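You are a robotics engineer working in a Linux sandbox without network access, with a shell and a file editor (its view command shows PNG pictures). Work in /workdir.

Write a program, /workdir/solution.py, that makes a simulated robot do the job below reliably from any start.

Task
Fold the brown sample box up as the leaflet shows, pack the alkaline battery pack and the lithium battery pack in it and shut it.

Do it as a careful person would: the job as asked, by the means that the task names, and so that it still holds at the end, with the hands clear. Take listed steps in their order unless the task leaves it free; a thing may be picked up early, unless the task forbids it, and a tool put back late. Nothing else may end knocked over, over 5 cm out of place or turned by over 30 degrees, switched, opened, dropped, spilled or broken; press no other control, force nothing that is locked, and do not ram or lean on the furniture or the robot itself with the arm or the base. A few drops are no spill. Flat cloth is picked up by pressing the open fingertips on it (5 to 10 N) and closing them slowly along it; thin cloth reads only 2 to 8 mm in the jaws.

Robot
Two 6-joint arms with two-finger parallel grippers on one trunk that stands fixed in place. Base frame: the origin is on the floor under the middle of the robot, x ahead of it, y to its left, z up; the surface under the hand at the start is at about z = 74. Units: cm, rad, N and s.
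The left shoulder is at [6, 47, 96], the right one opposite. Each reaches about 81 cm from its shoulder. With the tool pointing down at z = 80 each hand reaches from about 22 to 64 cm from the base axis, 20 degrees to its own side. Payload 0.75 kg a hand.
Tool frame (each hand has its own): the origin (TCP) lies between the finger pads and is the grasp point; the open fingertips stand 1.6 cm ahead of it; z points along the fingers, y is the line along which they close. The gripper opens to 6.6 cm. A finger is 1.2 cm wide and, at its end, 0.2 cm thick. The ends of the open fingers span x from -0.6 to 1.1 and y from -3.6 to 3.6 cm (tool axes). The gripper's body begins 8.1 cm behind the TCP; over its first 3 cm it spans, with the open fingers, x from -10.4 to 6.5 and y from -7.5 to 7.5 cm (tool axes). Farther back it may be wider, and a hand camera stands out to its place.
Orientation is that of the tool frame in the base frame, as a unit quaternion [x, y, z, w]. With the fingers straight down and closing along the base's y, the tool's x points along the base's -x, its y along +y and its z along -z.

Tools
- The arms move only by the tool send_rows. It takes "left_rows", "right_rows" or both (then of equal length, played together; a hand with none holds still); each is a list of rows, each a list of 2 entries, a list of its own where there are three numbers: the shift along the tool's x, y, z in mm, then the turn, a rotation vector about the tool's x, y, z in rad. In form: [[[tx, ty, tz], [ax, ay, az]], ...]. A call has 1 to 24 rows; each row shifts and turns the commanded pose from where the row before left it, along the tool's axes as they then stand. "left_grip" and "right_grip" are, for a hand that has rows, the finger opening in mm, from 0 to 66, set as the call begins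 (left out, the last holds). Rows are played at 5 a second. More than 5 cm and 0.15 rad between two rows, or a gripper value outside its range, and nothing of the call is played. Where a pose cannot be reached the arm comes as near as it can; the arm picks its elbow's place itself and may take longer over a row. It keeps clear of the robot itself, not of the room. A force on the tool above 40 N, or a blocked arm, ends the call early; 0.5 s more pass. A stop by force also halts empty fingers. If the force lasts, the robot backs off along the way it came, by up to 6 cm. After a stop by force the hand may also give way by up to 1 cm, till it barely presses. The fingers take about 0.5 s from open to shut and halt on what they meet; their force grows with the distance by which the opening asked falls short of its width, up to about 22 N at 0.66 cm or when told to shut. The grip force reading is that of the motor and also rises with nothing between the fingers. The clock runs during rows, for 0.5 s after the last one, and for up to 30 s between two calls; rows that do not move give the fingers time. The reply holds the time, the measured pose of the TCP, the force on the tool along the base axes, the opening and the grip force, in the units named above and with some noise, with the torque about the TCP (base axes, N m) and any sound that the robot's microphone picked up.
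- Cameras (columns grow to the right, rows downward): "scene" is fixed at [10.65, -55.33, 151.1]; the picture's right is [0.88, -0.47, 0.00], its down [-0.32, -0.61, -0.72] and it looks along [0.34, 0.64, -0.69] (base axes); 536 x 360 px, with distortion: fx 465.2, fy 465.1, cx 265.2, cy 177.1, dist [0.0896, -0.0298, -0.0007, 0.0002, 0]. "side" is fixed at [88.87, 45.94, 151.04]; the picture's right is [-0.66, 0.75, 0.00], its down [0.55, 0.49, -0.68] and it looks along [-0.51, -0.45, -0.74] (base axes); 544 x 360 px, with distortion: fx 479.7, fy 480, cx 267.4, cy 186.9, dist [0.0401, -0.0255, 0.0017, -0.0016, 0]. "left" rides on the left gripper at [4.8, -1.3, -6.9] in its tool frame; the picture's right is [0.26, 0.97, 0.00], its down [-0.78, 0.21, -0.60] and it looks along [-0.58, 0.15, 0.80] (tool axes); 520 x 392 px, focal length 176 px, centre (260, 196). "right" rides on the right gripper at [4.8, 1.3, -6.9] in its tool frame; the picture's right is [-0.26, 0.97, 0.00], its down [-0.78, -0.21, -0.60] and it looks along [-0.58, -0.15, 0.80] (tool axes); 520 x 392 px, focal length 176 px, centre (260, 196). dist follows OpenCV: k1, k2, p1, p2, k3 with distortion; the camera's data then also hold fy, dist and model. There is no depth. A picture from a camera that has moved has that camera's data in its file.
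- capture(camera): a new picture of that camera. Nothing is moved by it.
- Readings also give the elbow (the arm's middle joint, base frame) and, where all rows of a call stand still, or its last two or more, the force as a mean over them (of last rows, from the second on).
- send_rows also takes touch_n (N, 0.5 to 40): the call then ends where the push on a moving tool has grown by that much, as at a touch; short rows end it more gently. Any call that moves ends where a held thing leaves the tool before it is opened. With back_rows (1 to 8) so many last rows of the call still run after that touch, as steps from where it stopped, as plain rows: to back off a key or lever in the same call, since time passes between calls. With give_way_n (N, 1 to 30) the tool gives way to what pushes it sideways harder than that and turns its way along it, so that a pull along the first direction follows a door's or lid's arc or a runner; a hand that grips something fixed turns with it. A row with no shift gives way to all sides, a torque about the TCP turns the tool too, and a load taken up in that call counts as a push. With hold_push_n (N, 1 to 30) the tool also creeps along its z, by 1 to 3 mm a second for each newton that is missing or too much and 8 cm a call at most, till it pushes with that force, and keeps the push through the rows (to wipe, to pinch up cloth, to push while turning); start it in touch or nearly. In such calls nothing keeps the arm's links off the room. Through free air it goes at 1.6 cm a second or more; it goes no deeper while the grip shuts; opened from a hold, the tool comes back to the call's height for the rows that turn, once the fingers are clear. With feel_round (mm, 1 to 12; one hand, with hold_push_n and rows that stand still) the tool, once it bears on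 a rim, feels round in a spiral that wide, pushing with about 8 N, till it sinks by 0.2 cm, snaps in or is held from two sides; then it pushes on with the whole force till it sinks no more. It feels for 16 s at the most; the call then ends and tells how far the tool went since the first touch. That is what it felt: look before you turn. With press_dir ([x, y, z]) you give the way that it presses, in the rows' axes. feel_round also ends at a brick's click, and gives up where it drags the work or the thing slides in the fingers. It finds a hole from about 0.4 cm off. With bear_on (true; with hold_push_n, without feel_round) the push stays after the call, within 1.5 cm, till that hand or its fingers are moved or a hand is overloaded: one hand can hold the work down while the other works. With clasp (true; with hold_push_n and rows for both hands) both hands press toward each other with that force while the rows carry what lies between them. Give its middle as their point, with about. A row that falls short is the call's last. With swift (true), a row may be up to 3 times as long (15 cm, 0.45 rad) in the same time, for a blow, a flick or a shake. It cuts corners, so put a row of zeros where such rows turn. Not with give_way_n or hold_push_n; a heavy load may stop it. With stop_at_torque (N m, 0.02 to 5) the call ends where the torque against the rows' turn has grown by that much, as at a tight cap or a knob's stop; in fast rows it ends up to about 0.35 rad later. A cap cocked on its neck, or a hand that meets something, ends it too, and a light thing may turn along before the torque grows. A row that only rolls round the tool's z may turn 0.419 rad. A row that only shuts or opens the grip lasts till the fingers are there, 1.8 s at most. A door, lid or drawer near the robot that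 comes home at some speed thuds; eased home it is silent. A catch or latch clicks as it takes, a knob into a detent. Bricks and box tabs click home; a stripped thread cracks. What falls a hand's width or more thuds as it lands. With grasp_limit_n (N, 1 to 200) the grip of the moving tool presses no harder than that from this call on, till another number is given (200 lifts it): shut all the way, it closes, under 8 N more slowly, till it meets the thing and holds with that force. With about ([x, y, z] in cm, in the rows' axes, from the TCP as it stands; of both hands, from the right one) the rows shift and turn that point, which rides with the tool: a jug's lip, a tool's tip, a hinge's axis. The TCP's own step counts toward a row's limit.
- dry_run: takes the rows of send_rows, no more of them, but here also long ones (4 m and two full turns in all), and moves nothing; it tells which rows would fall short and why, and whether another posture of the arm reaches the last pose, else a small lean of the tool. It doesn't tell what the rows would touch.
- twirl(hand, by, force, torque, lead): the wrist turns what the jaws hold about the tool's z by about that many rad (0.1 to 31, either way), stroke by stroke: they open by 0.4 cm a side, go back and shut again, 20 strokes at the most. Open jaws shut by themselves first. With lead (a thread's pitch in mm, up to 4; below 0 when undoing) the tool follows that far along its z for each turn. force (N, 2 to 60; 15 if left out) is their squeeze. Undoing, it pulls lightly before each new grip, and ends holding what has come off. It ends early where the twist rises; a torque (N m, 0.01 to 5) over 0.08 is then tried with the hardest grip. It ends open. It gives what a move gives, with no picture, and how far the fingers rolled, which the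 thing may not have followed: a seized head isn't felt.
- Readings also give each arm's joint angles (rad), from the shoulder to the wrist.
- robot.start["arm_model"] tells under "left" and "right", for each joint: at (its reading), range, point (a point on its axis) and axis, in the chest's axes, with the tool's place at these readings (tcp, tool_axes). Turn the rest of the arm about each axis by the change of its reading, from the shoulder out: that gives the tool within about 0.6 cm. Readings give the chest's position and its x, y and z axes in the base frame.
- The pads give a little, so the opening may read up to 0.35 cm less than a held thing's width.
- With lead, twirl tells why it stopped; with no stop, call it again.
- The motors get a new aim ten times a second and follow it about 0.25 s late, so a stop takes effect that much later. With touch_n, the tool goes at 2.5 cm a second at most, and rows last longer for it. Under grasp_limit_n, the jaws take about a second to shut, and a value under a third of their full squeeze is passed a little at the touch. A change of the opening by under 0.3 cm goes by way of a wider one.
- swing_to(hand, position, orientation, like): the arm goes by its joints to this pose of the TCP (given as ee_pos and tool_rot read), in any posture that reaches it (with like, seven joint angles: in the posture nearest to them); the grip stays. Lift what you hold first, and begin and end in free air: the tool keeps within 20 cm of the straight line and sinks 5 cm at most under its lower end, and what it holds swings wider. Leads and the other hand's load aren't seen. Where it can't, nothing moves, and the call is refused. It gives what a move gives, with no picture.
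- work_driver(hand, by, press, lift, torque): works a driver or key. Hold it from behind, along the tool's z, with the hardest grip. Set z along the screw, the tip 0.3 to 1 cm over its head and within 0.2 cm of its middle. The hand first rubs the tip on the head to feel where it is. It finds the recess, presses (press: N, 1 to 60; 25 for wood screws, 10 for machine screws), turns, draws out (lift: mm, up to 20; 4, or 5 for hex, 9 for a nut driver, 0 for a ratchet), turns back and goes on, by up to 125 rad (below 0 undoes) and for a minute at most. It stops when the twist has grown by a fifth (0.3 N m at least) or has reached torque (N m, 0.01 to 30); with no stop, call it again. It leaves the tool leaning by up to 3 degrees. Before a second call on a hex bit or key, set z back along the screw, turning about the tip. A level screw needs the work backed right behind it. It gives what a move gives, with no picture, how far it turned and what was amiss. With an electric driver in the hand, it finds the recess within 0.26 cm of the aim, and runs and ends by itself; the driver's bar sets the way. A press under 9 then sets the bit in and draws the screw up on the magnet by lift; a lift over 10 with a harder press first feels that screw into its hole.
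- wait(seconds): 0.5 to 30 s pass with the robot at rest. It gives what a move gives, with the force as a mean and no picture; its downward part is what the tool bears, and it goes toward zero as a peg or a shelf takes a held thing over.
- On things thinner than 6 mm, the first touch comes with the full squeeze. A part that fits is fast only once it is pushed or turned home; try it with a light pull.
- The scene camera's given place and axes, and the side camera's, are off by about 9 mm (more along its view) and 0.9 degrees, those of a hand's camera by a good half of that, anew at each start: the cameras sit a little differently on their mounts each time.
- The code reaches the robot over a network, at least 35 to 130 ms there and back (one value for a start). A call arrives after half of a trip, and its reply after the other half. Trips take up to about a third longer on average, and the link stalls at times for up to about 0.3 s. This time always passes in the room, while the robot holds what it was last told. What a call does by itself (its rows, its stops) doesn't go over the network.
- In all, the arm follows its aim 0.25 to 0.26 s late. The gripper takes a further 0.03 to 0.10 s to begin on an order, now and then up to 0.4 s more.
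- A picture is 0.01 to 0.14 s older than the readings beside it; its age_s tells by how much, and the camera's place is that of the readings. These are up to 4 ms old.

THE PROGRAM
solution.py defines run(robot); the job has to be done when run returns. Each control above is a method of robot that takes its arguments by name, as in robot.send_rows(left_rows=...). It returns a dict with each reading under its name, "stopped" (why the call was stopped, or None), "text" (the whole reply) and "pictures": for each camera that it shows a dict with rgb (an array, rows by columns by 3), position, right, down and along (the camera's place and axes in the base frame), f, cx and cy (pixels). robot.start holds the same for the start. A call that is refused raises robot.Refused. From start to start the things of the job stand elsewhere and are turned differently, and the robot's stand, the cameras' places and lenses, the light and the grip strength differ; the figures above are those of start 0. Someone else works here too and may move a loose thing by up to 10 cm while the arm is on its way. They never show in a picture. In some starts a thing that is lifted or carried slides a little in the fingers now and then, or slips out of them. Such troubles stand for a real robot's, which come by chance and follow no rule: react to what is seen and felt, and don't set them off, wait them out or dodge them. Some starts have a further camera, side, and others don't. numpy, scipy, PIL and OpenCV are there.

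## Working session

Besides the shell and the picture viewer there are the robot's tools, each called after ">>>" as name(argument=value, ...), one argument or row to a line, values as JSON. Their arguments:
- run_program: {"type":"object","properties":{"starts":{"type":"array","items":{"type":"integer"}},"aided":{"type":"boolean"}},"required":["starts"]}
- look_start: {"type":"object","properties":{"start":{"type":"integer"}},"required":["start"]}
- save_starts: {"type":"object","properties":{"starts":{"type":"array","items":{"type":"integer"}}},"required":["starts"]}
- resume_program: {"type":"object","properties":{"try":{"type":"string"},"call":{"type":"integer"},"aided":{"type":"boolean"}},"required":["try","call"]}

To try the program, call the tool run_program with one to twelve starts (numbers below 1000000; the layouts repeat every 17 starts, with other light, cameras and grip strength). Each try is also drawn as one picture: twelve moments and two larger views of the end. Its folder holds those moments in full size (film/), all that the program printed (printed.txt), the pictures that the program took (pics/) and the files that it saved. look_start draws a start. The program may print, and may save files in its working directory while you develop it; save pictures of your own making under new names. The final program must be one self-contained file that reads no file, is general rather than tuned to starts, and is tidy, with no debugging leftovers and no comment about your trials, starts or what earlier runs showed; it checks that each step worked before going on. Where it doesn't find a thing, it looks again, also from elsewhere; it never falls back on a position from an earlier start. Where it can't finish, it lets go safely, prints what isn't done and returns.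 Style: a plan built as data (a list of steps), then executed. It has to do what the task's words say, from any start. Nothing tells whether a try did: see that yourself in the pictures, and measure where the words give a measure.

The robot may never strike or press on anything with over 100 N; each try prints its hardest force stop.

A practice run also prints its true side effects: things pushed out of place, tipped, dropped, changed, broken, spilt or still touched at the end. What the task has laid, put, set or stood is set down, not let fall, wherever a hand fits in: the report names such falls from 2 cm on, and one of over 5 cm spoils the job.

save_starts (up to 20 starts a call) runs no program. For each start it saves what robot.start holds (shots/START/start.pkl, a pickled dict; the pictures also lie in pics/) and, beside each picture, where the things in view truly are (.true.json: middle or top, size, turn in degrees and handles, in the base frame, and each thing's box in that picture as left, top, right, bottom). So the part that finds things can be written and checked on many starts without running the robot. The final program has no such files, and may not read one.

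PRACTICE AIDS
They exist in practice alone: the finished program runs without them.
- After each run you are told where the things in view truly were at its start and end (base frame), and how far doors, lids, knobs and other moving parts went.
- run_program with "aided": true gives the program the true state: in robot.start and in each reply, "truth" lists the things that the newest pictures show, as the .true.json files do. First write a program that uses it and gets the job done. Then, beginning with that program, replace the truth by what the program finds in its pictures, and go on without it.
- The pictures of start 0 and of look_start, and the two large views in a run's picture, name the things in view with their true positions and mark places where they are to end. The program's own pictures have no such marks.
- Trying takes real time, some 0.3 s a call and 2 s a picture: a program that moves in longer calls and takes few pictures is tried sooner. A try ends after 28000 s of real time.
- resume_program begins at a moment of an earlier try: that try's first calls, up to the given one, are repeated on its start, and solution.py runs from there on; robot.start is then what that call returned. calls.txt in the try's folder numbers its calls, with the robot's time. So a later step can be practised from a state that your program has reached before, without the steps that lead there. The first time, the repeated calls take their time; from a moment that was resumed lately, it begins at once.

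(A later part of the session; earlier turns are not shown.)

```bash
cd /workdir/dev; cat g_hands.py h_steps.py
```

```text
# ---------------------------------------------------------------- working at the box

PAD_X, PAD_HALF = 0.15, 0.75
HOLD, CREASE_TORQUE = 18.0, 27.0
NONE = np.zeros(3)


def tilt(lean):
    return turn(np.radians(np.cross(EZ, lean)))


class Stance:
    """How a hand stands: the side that its camera is on, the degrees by which it leans back from the camera
    and over to a side, its opening, and the side of the finger whose tip is meant."""

    def __init__(self, camera, back=0.0, over=NONE, width=0.0, finger=NONE):
        x = unit(camera)
        self.rot = tilt(over) @ tilt(-back * x) @ np.column_stack([x, np.cross(x, EZ), -EZ])
        self.width = width
        self.tip = np.array([PAD_X, np.sign(self.rot[:, 1] @ finger) * width / 2, TIP_Z])

    def tool_at(self, point):
        return pose(point + PAD_HALF * abs(self.rot[2, 0]) * EZ - self.rot @ self.tip, self.rot)

    def point_of(self, tool):
        return apply(tool, self.tip) - PAD_HALF * abs(tool[2, 0]) * EZ


def pointing(tip, ahead, camera):
    """The tool pose with the fingertips' middle at tip, the fingers pointing ahead and the camera to that side."""
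    z = unit(ahead)
    y = unit(np.cross(z, camera))
    rot = np.column_stack([np.cross(y, z), y, z])
    return pose(tip - rot @ [PAD_X, 0, TIP_Z], rot)


class Lever:
    """A flat stretch of card that turns about one hinge, cut across at a place along that hinge.

    With a length below zero it is the stretch on the floor's side of the hinge."""

    def __init__(self, hinge, length, station=0.0):
        axis = PANELS[hinge][2]
        self.hinge, self.length, self.out = hinge, abs(length), np.sign(length) * np.cross(EZ, axis)
        self.pivot = hinge_point(hinge) + station * np.abs(axis)

    def ray(self, angle):
        return cosd(angle) * self.out + sind(angle) * EZ

    def edge(self, angle):
        return self.pivot + self.length * self.ray(angle)


class Hands:
    """The two hands' moves in the box frame. The bow hand works at the front wall, the stern hand at the lid."""

    def __init__(self, rig):
        self.rig, self.world = rig, rig.world
        self.bow, self.stern = HANDS if np.cos(self.world.part("box")[5]) < 0 else HANDS[::-1]
        self.near = EX if self.bow == "left" else -EX
        self.inward = {self.bow: EY, self.stern: -EY}
        self.holding = {}

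    def aim_at(self, tool, pace=3.0, press=NONE, by_joints=False):
        box = self.world.box()
        return Aim(box @ tool, pace, box[:3, :3] @ press, by_joints)

    def aim(self, stance, point, pace=3.0, press=NONE, by_joints=False):
        return self.aim_at(stance.tool_at(np.array(point, float)), pace, press, by_joints)

    def touch(self, hand, point, pace=3.0, press=NONE, by_joints=False):
        """An aim for the shut fingertips at a point in the base frame, leaning as far as the reach needs."""
        inward = (self.world.chains[hand].points[0] - point) * [1, 1, 0]
        lean = np.clip(2.8 * (np.linalg.norm(inward) - 53), 0, 42)
        return Aim(Stance(inward, -lean).tool_at(point), pace, press, by_joints)

    def where(self, hand, stance):
        return stance.point_of(inverse(self.world.box()) @ self.rig.tool(hand))

    def follow(self, hand, *aims, width=None, free=False):
        self.rig.move({hand: aims}, None if width is None else {hand: width}, free=free)

    def rise(self, hand, height):
        """Aims that take the push off a hand where it is and lift its fingertips to a height."""
        tool = self.rig.tool(hand)
        now = apply(tool, [PAD_X, 0, TIP_Z])[2] - TABLE_Z
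        self.holding.pop(hand, None)
        if now > height - 0.5:
            return []
        clear = pose(max(4.5 - now, 0) * EZ) @ tool
        return [Aim(tool, 1.0), Aim(clear, 2.0), Aim(clear @ pose((height - max(now, 4.5)) / tool[2, 2] * EZ))]

    def come(self, hand, stance, point, height=9.0):
        """Bring a hand over the walls to a point in free air."""
        point = np.array(point, float)
        above = point + stance.rot[:, 2] * max(height - point[2], 0) / stance.rot[2, 2]
        self.follow(hand, *self.rise(hand, height), self.aim(stance, above, 4.0, by_joints=True), free=False)
        self.follow(hand, self.aim(stance, point), width=stance.width, free=True)

    def stand_aside(self, hand, y, height=10.0):
        stance = Stance(self.inward[hand], 25, width=self.rig.widths[hand])
        if abs(y) - np.sign(y) * self.where(hand, stance)[1] > 1.0 or hand in self.holding:
            self.come(hand, stance, (0, y, height), height)

    def hold(self, hand, x, y, width=6.0, back=25.0, surface=CARD):
        """Pin the card to the table with the open fingertips."""
        if hand in self.holding and tuple(self.holding[hand][1][:2]) == (x, y):
            return
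        stance, point = Stance(self.inward[hand], back, width=width), np.array([x, y, surface])
        self.come(hand, stance, (x, y, max(5, surface + 2.5)))
        self.look(hand)
        self.follow(hand, self.aim(stance, point + 0.8 * EZ, 2.0), self.aim(stance, point, 0.5),
                    self.aim(stance, point, 0.5, -HOLD * EZ))
        self.holding[hand] = stance, point

    def clamp(self, hand, foot):
        """Take a side between the fingers, which sets it upright, and press the box down there."""
        stance, out = Stance(self.inward[hand], 25, width=4.0), np.sign(foot[0]) * EX
        self.come(hand, stance, foot + 0.7 * out + 5.5 * EZ)
        self.look(hand)
        self.follow(hand, self.aim(stance, foot + 0.5 * out + 0.9 * EZ, 1.5))
        self.follow(hand, *[self.aim(stance, foot + 0.7 * EZ, 0.3)] * 4, width=0)
        self.follow(hand, self.aim(stance, foot + CARD * EZ, 0.5, -HOLD * EZ))
        self.holding[hand] = stance, foot + CARD * EZ

    def slide(self, hand, distance):
        """Draw the box along the table with the hand that holds it, till it is that far ahead of the robot."""
        shift = distance - self.world.box()[0, 3]
        if abs(shift) > 1.0:
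            tool = pose(shift * EX) @ self.rig.tool(hand)
            self.follow(hand, Aim(self.rig.tool(hand), 1.0, -10 * EZ), Aim(tool, 1.0, 4 * np.sign(shift) * EX - 10 * EZ),
                        Aim(tool, 1.0, -HOLD * EZ))
            self.world.x[self.world.index["box"][0]] += shift
            self.world.box_may_have_moved(0.7, 0.04)

    def braced(self, hand, *aims):
        """Follow aims while the other hand holds against half of their hardest push."""
        holder = self.bow if hand == self.stern else self.stern
        brace = self.aim(*self.holding[holder])
        brace.press = -0.5 * max((aim.press * [1, 1, 0] for aim in aims), key=np.linalg.norm) - HOLD * EZ
        self.rig.move({hand: aims, holder: [brace]})

    def stroke(self, hand, stance, lever, start, top, pushes, dwell):
        """Set a finger's pad against a panel's edge, carry the edge up its arc, hold it there and let it back.

        pushes tells, as (angle, N), how hard the pad bears on the edge; at first only friction lifts it."""
        def push(angle):
            return np.interp(angle, *zip(*pushes))

        self.come(hand, stance, lever.edge(start) + lever.out + 4.5 * EZ)
        self.look(hand)
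        reach = np.interp(start, (0, 90), (0.8, 1.3))
        depth = min(lever.edge(start)[2], 1.2)
        touch = lever.edge(start) - depth * EZ
        low = -5 * EZ if depth < 0.6 else NONE
        self.follow(hand, self.aim(stance, touch + reach * lever.out + EZ, 2.0),
                    self.aim(stance, touch + reach * lever.out, 0.5, low))
        self.braced(hand, *[self.aim(stance, touch, 0.4, share * low - push(start) * lever.out) for share in (1, 0.3, 0.3)])

        def station(angle, bearing):
            across = np.interp(angle - start, (0, 15), (0, CREASE_TORQUE * np.interp(angle, (40, 90, 130, 145), (1, 0.6, 0.6, 1.7))))
            press = across / lever.length * lever.ray(angle + 90) - push(angle) * lever.ray(angle)
            tip = lever.edge(angle) - min(depth, lever.length / 4) * lever.ray(max(angle, 80))
            pace = lever.length * np.interp(angle - start, (2, 10, 60), (0.012, 0.04, 0.12 if depth < 0.6 else 0.16))
            return self.aim(stance, tip, pace if bearing else 2 * pace, press * bearing)

        count = int((top - start) / 8) + 2
        self.braced(hand, *[station(a, 1) for a in np.linspace(start + 2, top, count)])
        self.rig.wait(dwell)
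        rest = 0.35 * (top - 10)
        self.braced(hand, *[station(a, 0) for a in np.linspace(top - 5, rest, count // 3 + 2)],
                    self.aim(stance, lever.edge(rest) + 1.5 * lever.out), self.aim(stance, lever.edge(rest) + 1.5 * lever.out + 4 * EZ))
# ---------------------------------------------------------------- the steps

ROLL = ("front", "top", "inner")
STATION, WIDTH = {"side": 0.0, "wing": 17.5}, {"side": 3.75, "wing": 2.9}


def rolled(angle):
    """The way that a panel of the front wall's roll points when it has turned by this angle in all."""
    return sind(angle) * EZ - cosd(angle) * EY


def on_roll(angles, along):
    """The point on the inner wall's middle line that lies so far beyond its crease."""
    front, top, inner = np.cumsum(angles)
    return hinge_point("front") + WALL * rolled(front) + (TOP_Y - INNER_Y) * rolled(top) + along * rolled(inner)


def on_lid(back, lid, along, flap=0.0, down=0.0):
    """A point on the lid's outer face, so far from its hinge, or from there so far down the flap."""
    poses = panel_poses({"back": back, "lid": lid, "flap": flap})
    return apply(poses["flap" if down else "lid"], (0, LID_Y + along + down, 0))


class Job(Hands):

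    def measure_room(self):
        """The blank as it lies shows where the table is free: how far ahead its near and far side are worked."""
        ahead = apply(self.world.box(), EDGE_POINTS)[:, 0]
        self.room = {1: np.clip(ahead.min() + 13, 38, 41.5), -1: min(38, ahead.max() - 16.5)}

    def angle(self, hinge):
        return self.world.angles()[hinge]

    def bring(self, station):
        """Draw the box with both hands till it lies across the robot with this place along it straight ahead."""
        goal = pose((self.room[-1], station * self.near[0], TABLE_Z), turn(np.pi * EZ * (self.bow == "left")))
        for _ in range(4):
            spots = {hand: min((np.array([x, y, CARD]) for x in (0, -5, 5)),
                               key=lambda spot: max(abs(apply(self.world.box(), spot)[0] - 38), 6))
                     for hand, y in ((self.bow, -10 if self.angle("front") < 10 else -1), (self.stern, 19))}
            miss = gap(self.world.box(), goal)
            if np.linalg.norm(miss[:2]) < 1.8 and abs(miss[5]) < 0.06:
                return
            for hand in sorted(HANDS, key=lambda hand: hand not in self.holding):
                self.follow(hand, *self.rise(hand, 9),
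                            self.touch(hand, apply(self.world.box(), spots[hand] + 8 * EZ), 4.0, by_joints=True), width=0)
                self.look(hand)
            start = self.world.box()
            down = -10 * EZ
            self.rig.move({hand: [self.touch(hand, apply(start, spot + EZ), 2.0), self.touch(hand, apply(start, spot), 0.5),
                                  self.touch(hand, apply(start, spot), 0.5, down)] for hand, spot in spots.items()})
            count = int(np.linalg.norm(miss[:2]) + 25 * abs(miss[5])) // 2 + 2
            stages = [blend(start, goal, share) for share in np.arange(1, count + 1) / count]
            self.rig.move({hand: [self.touch(hand, apply(stage, spot), 5.0, down + 4 * unit(apply(goal, spot) - apply(start, spot)))
                                  for stage in stages] for hand, spot in spots.items()})
            self.rig.move({hand: self.rise(hand, 9) for hand in HANDS})
            self.world.place_box(*goal[:2, 3], rotvec_of(goal[:3, :3])[2], 1.0, 0.05)
            self.look(self.bow)
            self.look(self.stern)
        raise Failed("the box does not come to the place where both hands reach it")

    def loosen(self, part, s):
        """Pin a side or a wing and tilt the rest up from it: with that leverage friction is enough."""
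        hinge, station, width = (part, s * int(self.near[0])), STATION[part], WIDTH[part]
        crease = abs(hinge_point(hinge)[0])
        lever = Lever(hinge, -2 * crease - width, station)
        for push in (10, 13, 8, 13, None):
            if self.angle(hinge) >= 12:
                return
            if push is None:
                raise Failed(f"the {hinge} does not come off the table")
            self.stand_aside(self.bow, station - 14)
            self.hold(self.stern, (crease + 0.95) * hinge[1], station, width=0)
            self.stroke(self.bow, Stance(-EY, -28, 7 * lever.out, 5.0, lever.out), lever, 0, 48, [(0, push)], 3)
            self.follow(self.stern, *self.rise(self.stern, 9))
            self.look(self.stern, hinge, 20)

    def fold(self, hand, stance, lever, top, enough, pushes):
        """Overfold a panel so that its crease takes a set, and let it spring back."""
        for extra in (0, 5, 10, 10, None):
            start = self.angle(lever.hinge)
            if start >= enough:
                return
            if extra is None:
                raise Failed(f"the {lever.hinge} does not stay up")
            self.stroke(hand, stance, lever, start, top + extra, pushes, 5)
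            self.look(hand, lever.hinge, 0.62 * (top + extra - 10))

    def stand_up(self, part, s, top, enough):
        """Fold a side or a wing up while the other hand pins the card beside it."""
        hand, holder = (self.bow, self.stern) if part == "side" else (self.stern, self.bow)
        way, station = self.inward[hand], STATION[part]
        self.stand_aside(hand, station - 14 * way[1])
        self.hold(holder, 0, station + 2.5 * way[1], width=4.5)
        self.slide(holder, self.room[s])
        lever = Lever((part, s * int(self.near[0])), WIDTH[part], station - 3.2 * way[1])
        self.fold(hand, Stance(-way, -25, 10 * lever.out, 4.5, lever.out), lever, top, enough, [(30, 9), (60, 0)])

    def turn_ear(self, s, e):
        """Push an ear round, low down so that its side does not tip in."""
        room, s = self.room[s], s * int(self.near[0])
        ear = ("ear", s, e)
        hand, holder = (self.bow, self.stern) if e < 0 else (self.stern, self.bow)
        self.stand_aside(hand, 14 * e)
        self.hold(holder, 0, -2.5 * e, width=4.5)
        self.slide(holder, room)
        stance = Stance(e * EY, -25, 7 * s * EX, 4.5, s * EX)

        def ray(angle):
            return cosd(angle) * e * EY - sind(angle) * s * EX

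        def tip(angle, height=0.75):
            return np.array([s * (SIDE_X + 0.1), e * EAR_Y, height]) + 3.3 * ray(angle - 4 - 10 * abs(sind(angle)))

        for top in (140, 145, 150, 150, None):
            start = self.angle(ear)
            if start >= 75:
                return
            if top is None:
                raise Failed(f"the {ear} does not stay in")
            self.come(hand, stance, tip(start - 30, 6))
            self.look(hand)
            self.follow(hand, self.aim(stance, tip(start - 30), 1.5),
                        *[self.aim(stance, tip(a), 0.7, 2 * ray(a + 90)) for a in np.arange(top, start, -15)[::-1]])
            self.rig.wait(5)
            self.follow(hand, *[self.aim(stance, tip(a)) for a in (top - 20, 100, 70)], self.aim(stance, tip(60, 7), 2.0))
            self.look(hand, ear, 85)

    def square_side(self, s):
        """Turning the ears leaves a side leaning out; push it upright again."""
        lever = Lever(("side", s * int(self.near[0])), 3.75, -3.2)
        self.stand_aside(self.bow, -14)
        self.hold(self.stern, 0, 2.5, width=4.5)
        self.slide(self.stern, self.room[-1])
        stance = Stance(-EY, -25, 10 * lever.out, 4.5, lever.out)
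        self.come(self.bow, stance, lever.pivot + 2.5 * lever.out + 5.5 * EZ)
        self.look(self.bow)
        self.follow(self.bow, *[self.aim(stance, lever.pivot + out * lever.out + up * EZ, pace, -push * lever.out) for out, up, pace, push in
                                ((2.2, 2.7, 2.0, 0), (0.1, 2.7, 0.6, 2), (0.1, 2.7, 0.6, 2), (1.6, 2.7, 0.8, 0), (1.6, 6.5, 2.0, 0))])
        self.look(self.bow, lever.hinge, 82)

    def raise_front(self):
        self.stand_aside(self.bow, -14)
        self.hold(self.stern, 0, 4.0, width=4.0, back=30)
        lever = Lever("front", 7.77)
        if self.angle("front") < 10:
            self.stroke(self.bow, Stance(self.near, 0, 10 * lever.out, 4.5, lever.out), lever, 0, 50, [(8, 12), (25, 4)], 3)
            self.look(self.bow, "front", 20)
        self.fold(self.bow, Stance(self.near, 0, 20 * lever.out, 4.5, lever.out), lever, 92, 38, [(30, 4), (60, 0)])

    def roll_angles(self):
        return np.array([self.angle(hinge) for hinge in ROLL])

    def crimp(self, hinge, reach, goal, force):
        """Grip the inner wall and bend a crease of the roll at the fingertips, so that rolling will not load the ears."""
        hand, start = self.bow, self.roll_angles()

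        def grip(angles, back=0.0, force=0.0, pace=1.0):
            slope = max(sum(angles), 60)
            return self.aim(Stance(self.near, 0, (slope - 90) * EY), on_roll(angles, reach + back), pace,
                            -force * rolled(sum(angles[:ROLL.index(hinge)]) + 90))

        self.hold(self.stern, 0, 5.5, width=4.0, back=35)
        self.come(hand, Stance(self.near, 0, (max(sum(start), 60) - 90) * EY, 3.6), on_roll(start, 5.5))
        self.look(hand)
        self.follow(hand, grip(start))
        self.follow(hand, *[grip(start)] * 4, width=0)
        self.braced(hand, grip(0.7 * start + 0.3 * np.array(goal), force=0.7 * force), grip(goal, force=force))
        self.rig.wait(5)
        rest = np.array([max(goal[0], 22), *np.maximum(0.63 * (np.array(goal[1:]) - 10), 0)])
        self.braced(hand, grip(rest))
        self.follow(hand, *[grip(rest)] * 3, grip(rest, 5.5 - reach, pace=2.0), width=3.4)
        self.look(hand, hinge, rest[ROLL.index(hinge)])

    def set_front(self):
        lever = Lever("front", 4.0)
        self.fold(self.bow, Stance(self.near, 0, 15 * lever.out, 6.0, lever.out), lever, 84, 36, [(30, 7), (60, 0)])

    def lock_front(self):
        """One finger rolls the inner wall over while the other backs the front wall; then they squeeze its tabs home."""
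        hand, start = self.bow, self.roll_angles()
        rolling = Stance(self.near, 0, -42 * EY, 3.1, EY)
        first = on_roll(start, 2.4) - 0.15 * rolled(sum(start) + 90)
        away = -rolled(sum(start) + 90)

        def astride(lean, outer, width, z, down, inward, pace=0.4):
            return self.aim(Stance(self.near, 0, -lean * EY, width, -EY), (0, outer, z), pace, inward * EY - down * EZ)

        self.come(hand, rolling, first + 1.8 * away + 2 * EZ, 11)
        self.look(hand)
        self.braced(hand, self.aim(rolling, first + 1.5 * away), self.aim(rolling, first, 0.6),
                    astride(42, -9.0, 3.1, 2.85, 1, 4, 0.6))
        self.braced(hand, astride(42, -8.3, 3.1, 2.8, 1, 4))
        self.braced(hand, astride(25, -8.25, 3.1, 2.9, 5, 2, 0.6))
        self.braced(hand, astride(10, -8.15, 3.1, 2.6, 9, 1, 0.6))
        self.braced(hand, astride(0, -8.1, 3.1, 1.9, 10, 1, 0.6))
        self.follow(hand, *[astride(0, -7.6, 2.2, 1.2, 6, 0)] * 4, width=2.2)
        for _ in range(3):
            for width in (1.5, 0):
                self.follow(hand, *[astride(0, -7.6, width, 1.0, 6, 0)] * 4, width=width)
            self.follow(hand, astride(0, -7.3, 0, 0.9, 16, 0))
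            self.rig.wait(5)
            if self.rig.clicks:
                break
        self.follow(hand, Aim(self.rig.tool(hand), 1.0), Aim(pose(0.3 * EZ) @ self.rig.tool(hand), 1.0))
        self.follow(hand, *[Aim(self.rig.tool(hand))] * 3, width=3.0)
        self.press_roll()

    def press_roll(self):
        stance = Stance(EY, width=3.0)
        self.come(self.bow, stance, (0, -7.0, 5.5), 6)
        self.look(self.bow)
        self.follow(self.bow, self.aim(stance, (0, -7.0, 4.2), 1.0), self.aim(stance, (0, -7.0, 4.1), 0.5, -25 * EZ))
        self.rig.wait(2)
        self.follow(self.bow, *self.rise(self.bow, 9))
        self.look(self.bow)

    def lid_edge(self):
        return apply(panel_poses(self.world.angles())["flap"], (0, 28.5, CARD / 2))

    def raise_back(self):
        """Pry the lid's end off the table, then get a finger under it and fold the back wall up with it."""
        hand = self.stern
        self.stand_aside(hand, 30)
        self.hold(self.bow, 0, 2.0, width=4.5)
        for push in (9, 12, 7, 10, 9, 12, 9, None):
            height = self.lid_edge()[2]
            if self.angle("back") + self.angle("lid") >= 30:
                return
            if push is None:
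                raise Failed("the back wall does not stay up")
            if height < 1.8:
                self.stroke(hand, Stance(self.near, 0, 10 * EY, 4.5, EY), Lever("back", 20.85), 2.7 * (height - CARD / 2),
                            40, [(0, push)], 2)
                self.look(hand, "lid", 10)
            else:
                self.swing_back()

    def swing_back(self):
        hand, stance, lever = self.stern, Stance(self.near, 0, 40 * EY, 5.5, EY), Lever("back", 18.2)
        self.come(hand, stance, self.lid_edge() + 2.5 * EY + 3 * EZ)
        self.look(hand)
        _, y, z = self.lid_edge()
        low = max(z - 2.2, 0.3)
        self.follow(hand, self.aim(stance, (0, y + 1.5, low), 1.5), self.aim(stance, (0, y - 1.6, low), 1.0))
        self.braced(hand, *[self.aim(stance, lever.edge(a), 2.0, 1.5 * lever.ray(a + 90))
                            for a in np.linspace(np.degrees(np.arcsin(low / lever.length)) + 5, 100, 10)])
        self.rig.wait(6)
        self.braced(hand, *[self.aim(stance, lever.edge(a)) for a in (80, 60, 40, 22)],
                    self.aim(stance, lever.edge(22) + 4.5 * EY), self.aim(stance, lever.edge(22) + 5 * EY + 9 * EZ))
        self.look(hand, "back", 30)

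    def lid(self):
        """The lid's place in the box frame, and the ways along it toward the flap and out of its inner face."""
        place = panel_poses(self.world.angles())["lid"]
        return place, place[:3, 1], place[:3, 2]

    def along_lid(self, tool, width):
        """Bring the stern hand to a pose at the lid from beyond the flap's end, and look on the way."""
        def standing_off(distance):
            return self.aim_at(pose(distance * self.lid()[1]) @ tool(), 3.0, by_joints=distance > 8)

        self.follow(self.stern, *self.rise(self.stern, 12), standing_off(10))
        self.follow(self.stern, standing_off(7.5), width=width, free=True)
        self.look(self.stern)
        self.follow(self.stern, standing_off(4), self.aim_at(tool(), 1.0))

    def leave_lid(self, width):
        tool = self.rig.tool(self.stern)
        way = self.world.box()[:3, :3] @ self.lid()[1]
        self.follow(self.stern, *[Aim(tool)] * 3, Aim(pose(4 * way) @ tool, 1.5), width=width)

    def twist_wing(self, s, top=152, dwell=5):
        """Grip a wing by its end and roll the hand about its crease, slanting so that the inner finger clears the lid."""
        hand, wing = self.stern, ("wing", s * int(self.near[0]))

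        def grip(angle):
            place, along, inner = self.lid()
            ray = cosd(angle) * wing[1] * EX + sind(angle) * inner
            slant = np.interp(angle, (60, 140), (14, 42))
            ahead = -cosd(slant) * along - sind(slant) * ray
            return pointing(apply(place, (wing[1] * WING_X, 23.0, CARD / 2)) + 2.1 * ray + 0.6 * ahead, ahead, s * ray)

        self.hold(self.bow, 0, 2.0, width=4.5)
        self.slide(self.bow, self.room[s])
        start = self.angle(wing)
        self.along_lid(lambda: grip(start), 2.6)
        self.follow(hand, *[self.aim_at(grip(start))] * 4, width=0)
        self.braced(hand, *[self.aim_at(grip(a), 1.0) for a in np.linspace(start, top - 20, 8)[1:]])
        self.braced(hand, self.aim_at(grip(top - 10), 1.0))
        self.braced(hand, self.aim_at(grip(top), 1.0))
        self.rig.wait(dwell)
        self.look(hand)
        self.braced(hand, *[self.aim_at(grip(a), 1.0) for a in np.linspace(top, 90, 5)[1:]])
        self.leave_lid(1.8)
        self.look(hand, wing, 90)

    def crimp_flap(self):
        hand, lever, start = self.stern, Lever("back", FLAP_Y - END_Y), self.angle("back") + self.angle("lid")

        def grip(angle, slope, along=0.5, force=0.0, pace=1.5):
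            return self.aim(Stance(self.near, 0, (90 - slope) * EY), lever.edge(angle) + along * lever.ray(slope), pace,
                            -force * lever.ray(angle + 90))

        self.hold(self.bow, 0, 2.0, width=4.5)
        self.come(hand, Stance(self.near, 0, 45 * EY, 4.5), lever.edge(start) + 4.5 * lever.ray(start), 14)
        self.look(hand)
        self.follow(hand, grip(start, 45))
        self.follow(hand, *[grip(start, 45)] * 4, width=0)
        self.braced(hand, grip(start, 65, force=1.5), grip(18, 135, force=1.5))
        self.rig.wait(5)
        self.braced(hand, grip(25, 92))
        self.follow(hand, *[grip(25, 92)] * 3, grip(25, 92, 5.0), width=4)
        self.look(hand, "flap", 66)

    def lower_lid(self):
        """Get the fingertips under the lid's end and push it over till its wings are between the sides."""
        hand, stance = self.stern, Stance(EY, -60, width=4.0)
        self.hold(self.bow, 0, -7.2, width=4.0, back=38, surface=WALL + CARD)
        back, lid = self.angle("back"), self.angle("lid")

        def tip(back, lid):
            slope = back + lid
            return on_lid(back, lid, FLAP_Y - LID_Y) - 3.2 * rolled(180 - max(slope, 48)) - np.interp(slope, (70, 110), (1.3, 0)) * EZ

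        def push(back, lid, pace, force):
            return self.aim(stance, tip(back, lid), pace, force * rolled(90 - back - lid))

        self.come(hand, stance, tip(back, lid) + 6 * EY + 2 * EZ, 12)
        self.follow(hand, self.aim(stance, tip(back, lid) + 4 * EY - 0.7 * EZ), self.aim(stance, tip(back, lid) - 0.7 * EZ, 1.5))
        self.braced(hand, *[push(a, lid, 2.0, 1.5) for a in np.linspace(back, 90, 7)[1:]],
                    *[push(90, a, 2.0, 2) for a in np.linspace(lid, 38, 4)[1:]])
        for angle in (46, 54, 70):
            self.braced(hand, push(90, angle, 0.7, 3))
        self.rig.wait(4)

    def tuck_flap(self):
        """Cradle the lid's front edge, push the flap in against the other hand and lead it down behind the front wall."""
        hand, backing = self.bow, Stance(EY, -45, width=4.0)
        stance = Stance(self.near, 0, -17 * EY, 3.4, -EY)

        def cradle(lid, flap, force, pace=0.5, shift=NONE):
            return self.aim(stance, on_lid(90, lid, FLAP_Y - LID_Y, flap, 1.5) + shift, pace, force * EY - 2 * EZ * (force > 0))

        self.follow(hand, self.aim(*self.holding.pop(hand), 1.0), self.aim(Stance(EY, 40, width=4.0), (0, -11, 6), 1.5))
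        self.follow(hand, self.aim(stance, (0, -11, 10), by_joints=True), width=3.4, free=True)
        self.look(hand)
        flap = self.angle("flap")
        self.follow(hand, cradle(70, flap, 0, 2.0, 1.5 * EZ - 0.6 * EY), cradle(72, flap, 0))
        self.follow(self.stern, *self.rise(self.stern, 11), self.aim(backing, (0, 11, 8)), self.aim(backing, (0, 9.5, 2.8)),
                    self.aim(backing, (0, END_Y + CARD, 2.8), 0.6))
        back_up = self.aim(backing, (0, END_Y + CARD, 2.8), 0.6, -3 * EY)
        self.rig.move({hand: [cradle(73, 85, 1), cradle(74, 104, 2)], self.stern: [back_up]})
        self.look(hand)
        self.follow(hand, cradle(82, 102, 2))
        self.look(hand)
        home = Stance(self.near, 0, -5 * EY, 3.4, EY)
        self.follow(hand, self.aim(home, on_lid(90, 82, 12.7), 0.5, -2 * EZ))
        self.follow(hand, self.aim(home, on_lid(90, 90, 12.7), 0.5, -12 * EZ))
        self.rig.wait(5)
        self.look(hand)
        self.follow(hand, *self.rise(hand, 10))
        self.look(hand)
        self.follow(self.stern, self.aim(backing, (0, 11, 4), 1.0), self.aim(backing, (0, 14, 10)))
        self.look(hand)
        self.rig.wait(10)
        self.look(hand)
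```

```bash
cd /workdir/dev; cat rec.py xlib.py x8.py mkmark.py o3.py o1.py devlib.py mock.py m1.py clear.py lg.sh l2.sh mont.py
```

```text
import pickle, traceback, builtins, base64
RESUME = None
np.set_printoptions(precision=2, suppress=True, linewidth=200)
LOGF = open('log.txt', 'w')
def say(*a):
    builtins.print(*a, file=LOGF, flush=True)
class Rec:
    """development wrapper: logs every call"""
    def __init__(s, robot):
        s._r = robot; s.start = robot.start; s.Refused = robot.Refused; s.log = [('start', {}, s._slim(robot.start))]; s.notes = {}; s.truth = {}; s.clock = 0; s.base = 0; s._t(robot.start)
    def _t(s, r):
        s.clock = r.get('clock', s.clock)
        s.fresh = {t['name'].replace('brown sample box', '').strip(): t for t in r.get('truth', [])}
        s.truth.update(s.fresh)
    def _slim(s, r):
        o = {k: v for k, v in r.items() if k not in ('pictures',)}
        o['pictures'] = {c: dict(p) for c, p in r.get('pictures', {}).items()}
        for p in o['pictures'].values():
            p['rgb'] = cv2.imencode('.png', p['rgb'])[1]
        return o
    def __getattr__(s, n):
        def f(**kw):
            r = getattr(s._r, n)(**kw); s.log.append((n, kw, s._slim(r))); s._t(r); s.heard(r); return r
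        return f
    def heard(s, r):
        for l in r.get('text', '').split('\n'):
            if l.strip() and not re.match(r'(left|right)[_ ]|clock|chest|truth|pict|taken', l) and 'camera' not in l: say('  !!', len(s.log) - 1 + s.base, l[:110])
    def save(s):
        pickle.dump({'log': s.log, 'notes': s.notes}, open('log.pkl', 'wb'))
    def state(s):
        T = s.fresh
        a = ' '.join('%s=%.0f' % (''.join(w[0] for w in n.split()) + n[-1] * (n[-4:] == 'flap'), t['now']) for n, t in sorted(T.items()) if 'now' in t and abs(t['now']) > 1.5)
        x = T.get('')
        return '#%d t%.0f %s | %s' % (s.base + len(s.log) - 1, s.clock, x and '%.1f %.1f %.0f%s' % (*x['centre'][:2], x['yaw'], ' tilt%s' % x['tilt'] if x['tilt'] else ''), a)
TRUE_NAME = {'front wall': 'front', 'wall top': 'top', 'inner wall': 'inner', 'back wall': 'back', 'lid': 'lid', 'lid flap': 'flap'}
for _n, _s in (('right', 1), ('left', -1)):
    TRUE_NAME.update({_n + ' side': ('side', _s), _n + ' lid wing': ('wing', _s), _n + ' front ear': ('ear', _s, -1), _n + ' back ear': ('ear', _s, 1)})
def true_box(T):
    t = T['']; yaw = np.radians(t['yaw']); c = np.array(t['centre'][:2])
    return c[0], c[1], yaw
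VERBOSE = True
def mkstance(d):
    a = Stance(EX); a.__dict__.update(d); return a
class Dev(Job):
    """aided job: hinge angles from the truth"""
    def __init__(s, robot):
        s.r = robot
        if RESUME:
            st = pickle.loads(base64.b64decode(RESUME)); robot.start = dict(st['start'], **{k: v for k, v in robot.start.items() if k != 'pictures'})
            rig = Rig(robot); rig.world.x, rig.world.cov = st['x'], st['cov']; robot.base = st['call']; robot.truth = dict(st['truth'], **robot.truth)
            for h in HANDS: rig.arms[h].__dict__.update(st[h])
            Job.__init__(s, rig); s.holding = st.get('holding', {}); s.done = st.get('done', 0); s.room = st['room']; s.holding = {h: (mkstance(a), p) for h, (a, p) in s.holding.items()}
            return
        rig = Rig(robot); w = s.world = rig.world; s.done = 0
        w.place_box(*true_box(robot.truth), 0.1, 0.006)
        Job.__init__(s, rig)
        vs = {c: View(c, p, rig.joints, rig.widths) for c, p in robot.start['pictures'].items()}
        for h in HANDS: say('mount', calibrate_mount(w, vs[h]))
        for c in vs: s.fit(vs[c])
        for h in HANDS: rig.swing(h, rig.tool(h))
        s.measure_room(); say(s.room)
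    def mark(s, name):
        st = dict(s.r.start); st['pictures'] = {c: {k: v for k, v in p.items() if k != 'rgb'} for c, p in st['pictures'].items()}
        d = {'start': st, 'x': s.world.x.copy(), 'cov': s.world.cov.copy(), 'call': s.r.base + len(s.r.log) - 1, 'truth': dict(s.r.truth), 'holding': {h: (dict(a.__dict__), p) for h, (a, p) in s.holding.items()}, 'room': s.room, 'done': s.done}
        for h in HANDS: d[h] = {k: np.copy(v) for k, v in s.rig.arms[h].__dict__.items() if isinstance(v, np.ndarray)}
        s.r.notes['mark', name] = d; say('MARK', name, s.r.state())
    def sync(s):
        for n, t in s.r.fresh.items():
            if n in TRUE_NAME and 'now' in t: s.world.expect(TRUE_NAME[n], t['now'], .5)
    def fit(s, v):
        w = s.world; prior = (w.x.copy(), w.cov.copy()); s.sync()
        if '' in s.r.fresh:
            t = true_box(s.r.fresh); b = w.part('box')
            if np.hypot(t[0] - b[0], t[1] - b[1]) > 1.5 or abs(np.sin(t[2] - b[5])) > .08: say('  REPLACED', b); w.place_box(*t, .5, .02)
        w.box_may_have_moved(.4, .02)
        x, cov, sh = fit_box(w, v)
        if sh > .5: w.x, w.cov = x, cov
        s.r.notes[len(s.r.log) - 1] = (w.x.copy(), w.cov.copy(), prior)
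        if sh < .8 or VERBOSE: say('   look', v.camera, '%.2f %.1f %.1f %.2f %.1f' % (sh, *w.part('box')[:3], np.degrees(w.part('box')[5])), s.r.state())
    def look(s, hand, hinge=None, guess=None):
        s.fit(s.rig.view(hand))
    def snap(s, *cams):
        for c in cams:
            if c in s.r.start['pictures']: s.rig.view(c); s.r.notes[len(s.r.log) - 1] = (s.world.x.copy(), s.world.cov.copy())
    def follow(s, hand, *aims, **kw):
        Job.follow(s, hand, *aims, **kw)
        if not kw.get('free') and not aims[-1].by_joints and (VERBOSE or any(a.press.any() for a in aims)): s.tell(hand, aims)
    def braced(s, hand, *aims):
        Job.braced(s, hand, *aims); s.tell(hand, aims)
    def tell(s, hand, aims):
        B = s.world.box(); tip = lambda t: apply(inverse(B) @ t, [PAD_X, 0, TIP_Z]); a = aims[-1]
        say(' ', hand[0], '%.1f %.1f %.1f e %.1f %.1f %.1f F %.0f %.0f %.0f' % (*tip(a.tool), *(tip(s.rig.tool(hand)) - tip(a.tool)), *(B[:3, :3].T @ s.rig.reply[hand + '_ft_force'])), s.r.state())
    def steps(s, plan):
        for i, (f, a) in enumerate(plan):
            if i < s.done: continue
            say('STEP', i, f.__name__, a); f(s, *a); s.done = i + 1; s.mark(str(i + 1))
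def run(robot):
    robot = Rec(robot)
    try: run2(Dev(robot))
    except Exception: say(traceback.format_exc()); print(traceback.format_exc()[-120:])
    finally: robot.save()
def seen_tool(s, hand):
    """tool pose in the box frame from the hand camera alone"""
    w = s.world; v = s.rig.view(hand); keep = w.x.copy(), w.cov.copy(), w.spreads['jitter']
    s.sync(); w.spreads['jitter'] = [.4] * 3 + [.03] * 3; w.box_may_have_moved(.3, .02)
    x, cov, sh = fit_box(w, v); T = inverse(w.box(x)) @ w.camera(v, x) @ inverse(w.mount(hand, x))
    s.r.notes[len(s.r.log) - 1] = (x, cov)
    w.x, w.cov, w.spreads['jitter'] = keep
    return T, sh
def tips(T, w):
    """lowest inner corner of both fingers, sorted by x"""
    P = [min((apply(T, [PAD_X + k * PAD_HALF, s * w / 2, TIP_Z]) for k in (1, -1)), key=lambda p: p[2]) for s in (1, -1)]
    return np.array(sorted(P, key=lambda p: p[0]))
PLAN = [(Job.bring, (2,)), (Job.loosen, ("side", 1)), (Job.loosen, ("side", -1)), (Job.stand_up, ("side", -1, 150, 80)), (Job.stand_up, ("side", 1, 146, 80))]
PLAN += [(Job.turn_ear, a) for a in ((1, -1), (1, 1), (-1, 1), (-1, -1))] + [(Job.square_side, (1,)), (Job.square_side, (-1,)), (Job.raise_front, ())]
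PLAN += [(Job.crimp, ("top", -0.5, (18, 92, 7), 5)), (Job.set_front, ()), (Job.lock_front, ())]
PLAN += [(Job.raise_back, ()), (Job.twist_wing, (1, 160, 5)), (Job.twist_wing, (-1, 160, 5)), (Job.crimp_flap, ()), (Job.lower_lid, ()), (Job.tuck_flap, ())]
def run2(s):
    s.steps(PLAN[:STOP]); s.snap('scene', 'side')
from devlib import *
import base64
d=pickle.load(open(glob.glob(f'/workdir/runs/{sys.argv[1]}*/log.pkl')[0],'rb')); N=d['notes']; key=sys.argv[2]
if ('mark',key) in N: m=N['mark',key]
else:
    L,N=load(sys.argv[1]); k=int(key); st=dict(L[0][2]); w=World(st)
    st['pictures']={c:{a:v for a,v in p.items() if a!='rgb'} for c,p in st['pictures'].items()}
    cmd={h:w.chains[h].forward(np.array(st[h+'_joint angles'])[JOINTS]) for h in HANDS}; T={}
    for n,kw,r in L[:k+1]:
        T.update({t['name'].replace('brown sample box', '').strip(): t for t in r.get('truth', [])})
        if n=='swing_to': cmd[kw['hand']]=pose(kw['position'],Rotation.from_quat(kw['orientation']).as_matrix())
        if n=='send_rows':
            for h in HANDS:
                for a,b in kw.get(h+'_rows',[]): cmd[h]=cmd[h]@pose(np.array(a)/10,turn(np.array(b)))
    x,cov=N[max(i for i in N if isinstance(i,int) and i<=k)]
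    m={'start':st,'x':x,'cov':cov,'call':k,'truth':T}
    for h in HANDS: m[h]={'command':cmd[h]}
print('RESUME = %r'%base64.b64encode(pickle.dumps(m))); print('resume at call',m['call'],file=sys.stderr)
from o1 import *
import time, devlib
W0=devlib.weigh
def spy(w,vs,f):
    r=W0(w,vs,f); print('   %.0f %.2f'%r[:2],end=''); return r
devlib.weigh=spy
for s in map(int,sys.argv[1].split(',')) if len(sys.argv)>1 else range(17):
    st,V=views(s); w=World(st); T=truth(s); t0=time.time(); print(s,end='')
    m=[calibrate_mount(w,V[h]) for h in HANDS]
    vs=sorted(V.values(),key=lambda v:v.camera in HANDS)
    ok=find_box(w,vs,np.radians(np.arange(0,360,4.))); b=T['brown sample box']; B=w.part('box')
    print(' ',m,ok,B[:2]-b['centre'][:2],'%.1f'%((np.degrees(B[5])-b['yaw']+180)%360-180),'%.1fs'%(time.time()-t0),end=' ')
    for c,n in (('red','alkaline'),('blue','lithium')):
        p=find_pack(w,vs,c); t=T[n+' battery pack']
        print(c,None if p is None else (p[:2,3]-t['centre'][:2],round((np.degrees(rotvec_of(p[:3,:3])[2])-t['yaw']+90)%180-90)),end=' ')
    print()
from devlib import *
import json
def truth(s):
    T={}
    for f in glob.glob(f'../shots/{s}/pics/*.true.json'):
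        d=json.load(open(f)); d=d if isinstance(d,list) else d.get('things',d)
        T.update({t['name']:t for t in d})
    return T
def views(s):
    st=pickle.load(open(f'../shots/{s}/start.pkl','rb')); return st,{c:view_of(st,c) for c in st['pictures']}
if __name__=='__main__':
    ims=[]
    for s in range(17):
        st,V=views(s); w=World(st); T=truth(s)
        gx,gy=np.meshgrid(np.arange(80,0,-1/3),np.arange(65,-65,-1/3),indexing='ij'); P=np.stack([gx,gy,gx*0+74],-1)
        out=np.zeros(gx.shape+(3,),np.uint8)
        for c in ('scene','side'):
            if c not in V: continue
            v=V[c]; pc=apply(inverse(w.camera(v)),P); px=v.pixels(pc).astype(np.float32); ok=v.inside(px)&(np.abs(pc[...,0]/pc[...,2])<.8)
            im=cv2.remap(v.lens['rgb'][...,::-1].copy(),px[...,0],px[...,1],1); out[ok]=np.maximum(out,im)[ok]
        for x in (20,40,60): cv2.line(out,(0,(80-x)*3),(390,(80-x)*3),(0,255,0),1)
        for y in (-40,0,40): cv2.line(out,((65-y)*3,0),((65-y)*3,240),(0,255,0),1)
        cv2.putText(out,str(s),(3,15),0,.6,(0,255,255),2); ims.append(out)
        l=T.get('box leaflet'); print(s,T['brown sample box']['centre'][:2],l and (l['centre'],l['yaw']),[ (t['centre'][:2]) for n,t in T.items() if 'battery' in n])
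    sheet(ims[:16],4)
import pickle, sys, glob, os, numpy as np, cv2
np.set_printoptions(precision=2,suppress=True,linewidth=200)
D='/workdir/dev/'
def source(files): return ''.join(open(D+f).read() for f in files)
def parts(): return sorted(os.path.basename(f) for f in glob.glob(D+'[a-z]_*.py'))
exec(compile(source(parts()),'sol','exec'))
def load(run):
    f=glob.glob(f'/workdir/runs/{run}*/log.pkl')[0]; d=pickle.load(open(f,'rb')); L=d['log']; last={}
    for n,kw,r in L:
        for k,v in last.items():
            if k not in('pictures','stopped','text'): r.setdefault(k,v)
        last=r
        for p in r['pictures'].values(): p['rgb']=cv2.imdecode(p['rgb'],1)
    return L,d['notes']
def view_of(r,cam):
    return View(cam,r['pictures'][cam],{h:np.array(r[h+'_joint angles'])[JOINTS] for h in HANDS},{h:r[h+'_gripper_width'] for h in HANDS})
def overlay(w,v,x=None,S=2,mask=True):
    x=w.x if x is None else x
    im=cv2.resize(v.lens['rgb'][...,::-1],None,fx=S,fy=S,interpolation=cv2.INTER_CUBIC); im=(255*(im/255.)**.8).astype(np.uint8)
    m=robot_mask(w,v); e=Edges(w,v,x,m)
    for p,k in zip(e.pixels,e.kind): cv2.circle(im,tuple((((p+.5)*S-.5)*4).round().astype(int)),5,[(255,0,0),(0,160,0),(0,0,255)][k],-1,shift=2)
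    if mask: cv2.drawContours(im,cv2.findContours(cv2.resize(m,None,fx=S,fy=S),cv2.RETR_LIST,cv2.CHAIN_APPROX_SIMPLE)[0],-1,(0,255,255),1)
    return im
def sheet(ims,cols,name='a'):
    H=max(i.shape[0] for i in ims);W=max(i.shape[1] for i in ims); out=np.zeros((H*-(-len(ims)//cols),W*cols,3),np.uint8)
    for k,i in enumerate(ims): out[k//cols*H:k//cols*H+i.shape[0],k%cols*W:k%cols*W+i.shape[1]]=i
    cv2.imwrite(f'/workdir/v/{name}.png',out)
from clear import *
import json
def truth(s):
    T={}
    for f in glob.glob(f'/workdir/shots/{s}/pics/*.true.json'):
        T.update({t['name']:t for t in json.load(open(f))['things']})
    return T
class Mock:
    class Refused(Exception): pass
    def __init__(s, n):
        s.start = pickle.load(open(f'/workdir/shots/{n}/start.pkl','rb')); s.ch = {h: Chain(s.start,h) for h in HANDS}
        s.q = {h: np.array(s.start[h+'_joint angles'])[JOINTS] for h in HANDS}; s.cmd = {h: s.ch[h].forward(s.q[h]) for h in HANDS}
        s.w = {h: 6.6 for h in HANDS}; s.t = 0; s.job = None; s.worst = {}; s.calls = 0; s.frames=[]
    def reply(s):
        s.calls += 1
        r = {'stopped': None, 'clock': s.t, 'text': ''}
        for h in HANDS:
            T = s.ch[h].forward(s.q[h]); r.update({h+'_joint angles': np.insert(s.q[h],2,0), h+'_gripper_width': s.w[h], h+'_ee_pos': T[:3,3], h+'_tool_rot': Rotation.from_matrix(T[:3,:3]).as_quat(), h+'_ft_force': [0,0,0], h+'_grasp_force': 0})
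        return r
    def note(s, k, v, info):
        if k not in s.worst or v < s.worst[k][0]: s.worst[k] = (round(float(v),1), str(info), s.calls)
    def check(s):
        if s.job is None: return
        w = s.job.world; B = inverse(w.box()); S = {}
        for h in HANDS:
            T, P, _ = s.ch[h].links(s.q[h]); S[h] = spheres(h, B@T, s.w[h], apply(B,P))
            s.note(h[0]+'reach', 60.6-np.linalg.norm(P[4]-P[1]), ''); s.note(h[0]+'lim', np.degrees(np.minimum(s.q[h]-s.ch[h].low, s.ch[h].high-s.q[h]).min()), np.degrees(s.q[h]).round())
            s.note(h[0]+'wrist', np.degrees(abs(s.q[h][4])), '')
        for h in HANDS:
            P = apply(w.box(), S[h][0]); s.note(h[0]+'plate', (np.hypot(np.maximum(P[:,0]-17.6,0), np.maximum(P[:,2]-83.5,0))-S[h][1]).min(), '')
        s.note('hands', *between(S['left'], S['right'])); C = cloud(w.angles())
        for h in HANDS: s.note(h[0]+'box', *to_box(S[h], C, ('tip','f1','f2')))
    def send_rows(s, left_rows=None, right_rows=None, left_grip=None, right_grip=None, **o):
        for h, g in (('left', left_grip), ('right', right_grip)):
            if g is not None: assert 0 <= g <= 66, g; s.w[h] = g/10
        n = len(left_rows or right_rows); assert n <= 24
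        for i in range(n):
            for h, rows in (('left', left_rows), ('right', right_rows)):
                if rows:
                    a, b = map(np.array, rows[i]); assert np.linalg.norm(a) <= 50 and np.linalg.norm(b) <= .15
                    s.cmd[h] = s.cmd[h]@pose(a/10, turn(b)); s.q[h], m = s.ch[h].solve(s.cmd[h], s.q[h])
            s.t += .2
            if i % 2 or i == n-1: s.check()
        s.t += .6; return s.reply()
    def swing_to(s, hand, position, orientation, like):
        s.cmd[hand] = pose(position, Rotation.from_quat(orientation).as_matrix()); s.q[hand] = s.ch[hand].solve(s.cmd[hand], np.array(like)[JOINTS])[0]; s.t += 2; return s.reply()
    def wait(s, seconds): s.t += seconds; return s.reply()
Arm.lead = lambda self, q, way, press: 0*q
import devlib; devlib.say = lambda *a: None
say = lambda *a: None
class MJob(Job):
    class r:
        state=lambda: ''
    def snap(self, *a): pass
    def look(self, hand, hinge=None, guess=None):
        self.rig.robot.t += .3
        if hinge: self.world.expect(hinge, guess, 1)
def report(m, name):
    print(name, 't=%.0f'%m.t, ' '.join('%s:%s%s'%(k,v[0],'('+v[1]+'#%d)'%v[2] if v[1] and v[0]<lim else '') for k,v in m.worst.items() for lim in [{'reach':3,'lim':12,'wrist':15,'box':1.5,'ands':2.5,'plate':2}[k[1:]]] if v[0]<lim or k=='hands')); m.worst = {}
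from mock import *
exec(open(os.environ.get('X','x8.py')).read())
for n in map(int,sys.argv[1].split(',')):
    m=Mock(n); rig=Rig(m); t=truth(n)['brown sample box']; rig.world.place_box(*t['centre'][:2],np.radians(t['yaw'])); j=MJob(rig)
    m.job=j; j.measure_room(); print(j.room)
    for f,a in PLAN[:int(sys.argv[2]) if len(sys.argv)>2 else 99]:
        try: f(j,*a)
        except Failed as e: print(e)
        if f.__name__=='lower_lid': rig.world.expect('back',90,1); rig.world.expect('lid',70,1)
        if f.__name__=='lock_front':
            for h in ROLL+(('side',1),('side',-1)): rig.world.expect(h,90,1)
        report(m,f'{n} '+f.__name__+str(a))
from devlib import *
def spheres(hand, T, w, joints=None):
    s = 1 if hand == 'right' else -1
    S = []
    for k in (1, -1):
        S += [(0.25, k*(w/2+.1), 1.2, .5), (0.2, k*(w/2+.55), -.3, 1.0), (0, k*(w/2+1), -2.5, 1.6), (0, k*(w/2+1.4), -5, 2.2)]
    S += [(0, y, -10, 2.6) for y in (-5.2, -2.6, 0, 2.6, 5.2)] + [(-5, 0, -11, 2.6), (-8.1, 0, -10, 2.6), (4.6, 1.3*s, -8.7, 2.5), (0, 0, -13.5, 3.5), (0, 0, -17, 3.3), (0,0,-20.5,3.2)]
    S = np.array(S); P = apply(T, S[:, :3]); r = S[:, 3]
    if joints is not None:
        f = np.linspace(joints[4], joints[2], 7)[1:]; P = np.vstack([P, f]); r = np.r_[r, [3.2]*6]
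    return P, r
LAB = ['tip','f1','f2','f3']*2 + ['rail']*5 + ['br1','br2','cam','body','body','wrist'] + ['arm']*6
def between(a, b):
    d = np.linalg.norm(a[0][:, None] - b[0], axis=2) - a[1][:, None] - b[1]
    i, j = np.unravel_index(d.argmin(), d.shape); return d.min(), LAB[i] + '-' + LAB[j]
gy, gx = np.nonzero(LABELS[::10, ::10] >= 0); FLAT = np.c_[gx/2-14, gy/2-18, gx*0+.125]; FLATL = LABELS[::10, ::10][gy, gx]
def cloud(angles, root='floor'):
    P = panel_poses(angles); back = inverse(P[root]); out = FLAT.copy()
    for i, n in enumerate(NAMES): out[FLATL == i] = apply(back @ P[n], FLAT[FLATL == i])
    return out
def to_box(a, C, skip=('tip', 'f1')):
    keep = np.array([l not in skip for l in LAB[:len(a[1])]]); P, r = a[0][keep], a[1][keep]
    d = np.linalg.norm(P[:, None] - C, axis=2) - r[:, None] - .125; i, j = np.unravel_index(d.argmin(), d.shape)
    t = P[:, 2] - r; L = np.array(LAB[:len(a[1])])[keep]
    return (d.min(), L[i] + '-' + str(NAMES[FLATL[j]])) if d.min() < t.min() else (t.min(), L[t.argmin()] + '-table')
#!/bin/bash
for d in /workdir/runs/$1*; do echo "== $d"; grep -v '^ *\(File\|~\|\^\|self\|s\.\|say\|Job\|try\|raise\|Traceback\|\.\.\.\)' $d/log.txt | cut -c1-${W:-200} | tail -${2:-40}; done
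#!/bin/bash
W=220 /workdir/dev/lg.sh $1 600 | grep -v '^   look\|joints allow' | sed -E 's/ (lfe|rfe|fw|iw|wt)=-?[0-9]*//g' | tail -${2:-90}
import sys,cv2,numpy as np,glob,os
# usage: mont.py run scale cols names...
run=glob.glob(f'/workdir/runs/{sys.argv[1]}*')[0]; sc=float(sys.argv[2]); cols=int(sys.argv[3])
names=sys.argv[4:] or sorted(os.path.basename(f)[:-4] for f in glob.glob(run+'/pics/*.png') if not os.path.basename(f).startswith('000'))
ims=[]
for n in names:
    for f in sorted(glob.glob(f'{run}/pics/{n}*.png') or glob.glob(f'{run}/{n}*.png')):
        im=cv2.imread(f); c=np.zeros((392,560,3),np.uint8); h,w=min(392,im.shape[0]),min(560,im.shape[1]); c[:h,:w]=im[:h,:w]
        c=cv2.resize(c,None,fx=sc,fy=sc,interpolation=cv2.INTER_CUBIC if sc>1 else cv2.INTER_AREA)
        c=(255*(c/255.)**0.8).astype(np.uint8)
        cv2.putText(c,os.path.basename(f)[:-4],(4,14),0,.5,(0,255,255),1); ims.append(c)
while len(ims)%cols: ims.append(np.zeros_like(ims[0]))
cv2.imwrite('/workdir/v/a.png',np.vstack([np.hstack(ims[i:i+cols]) for i in range(0,len(ims),cols)]))
```

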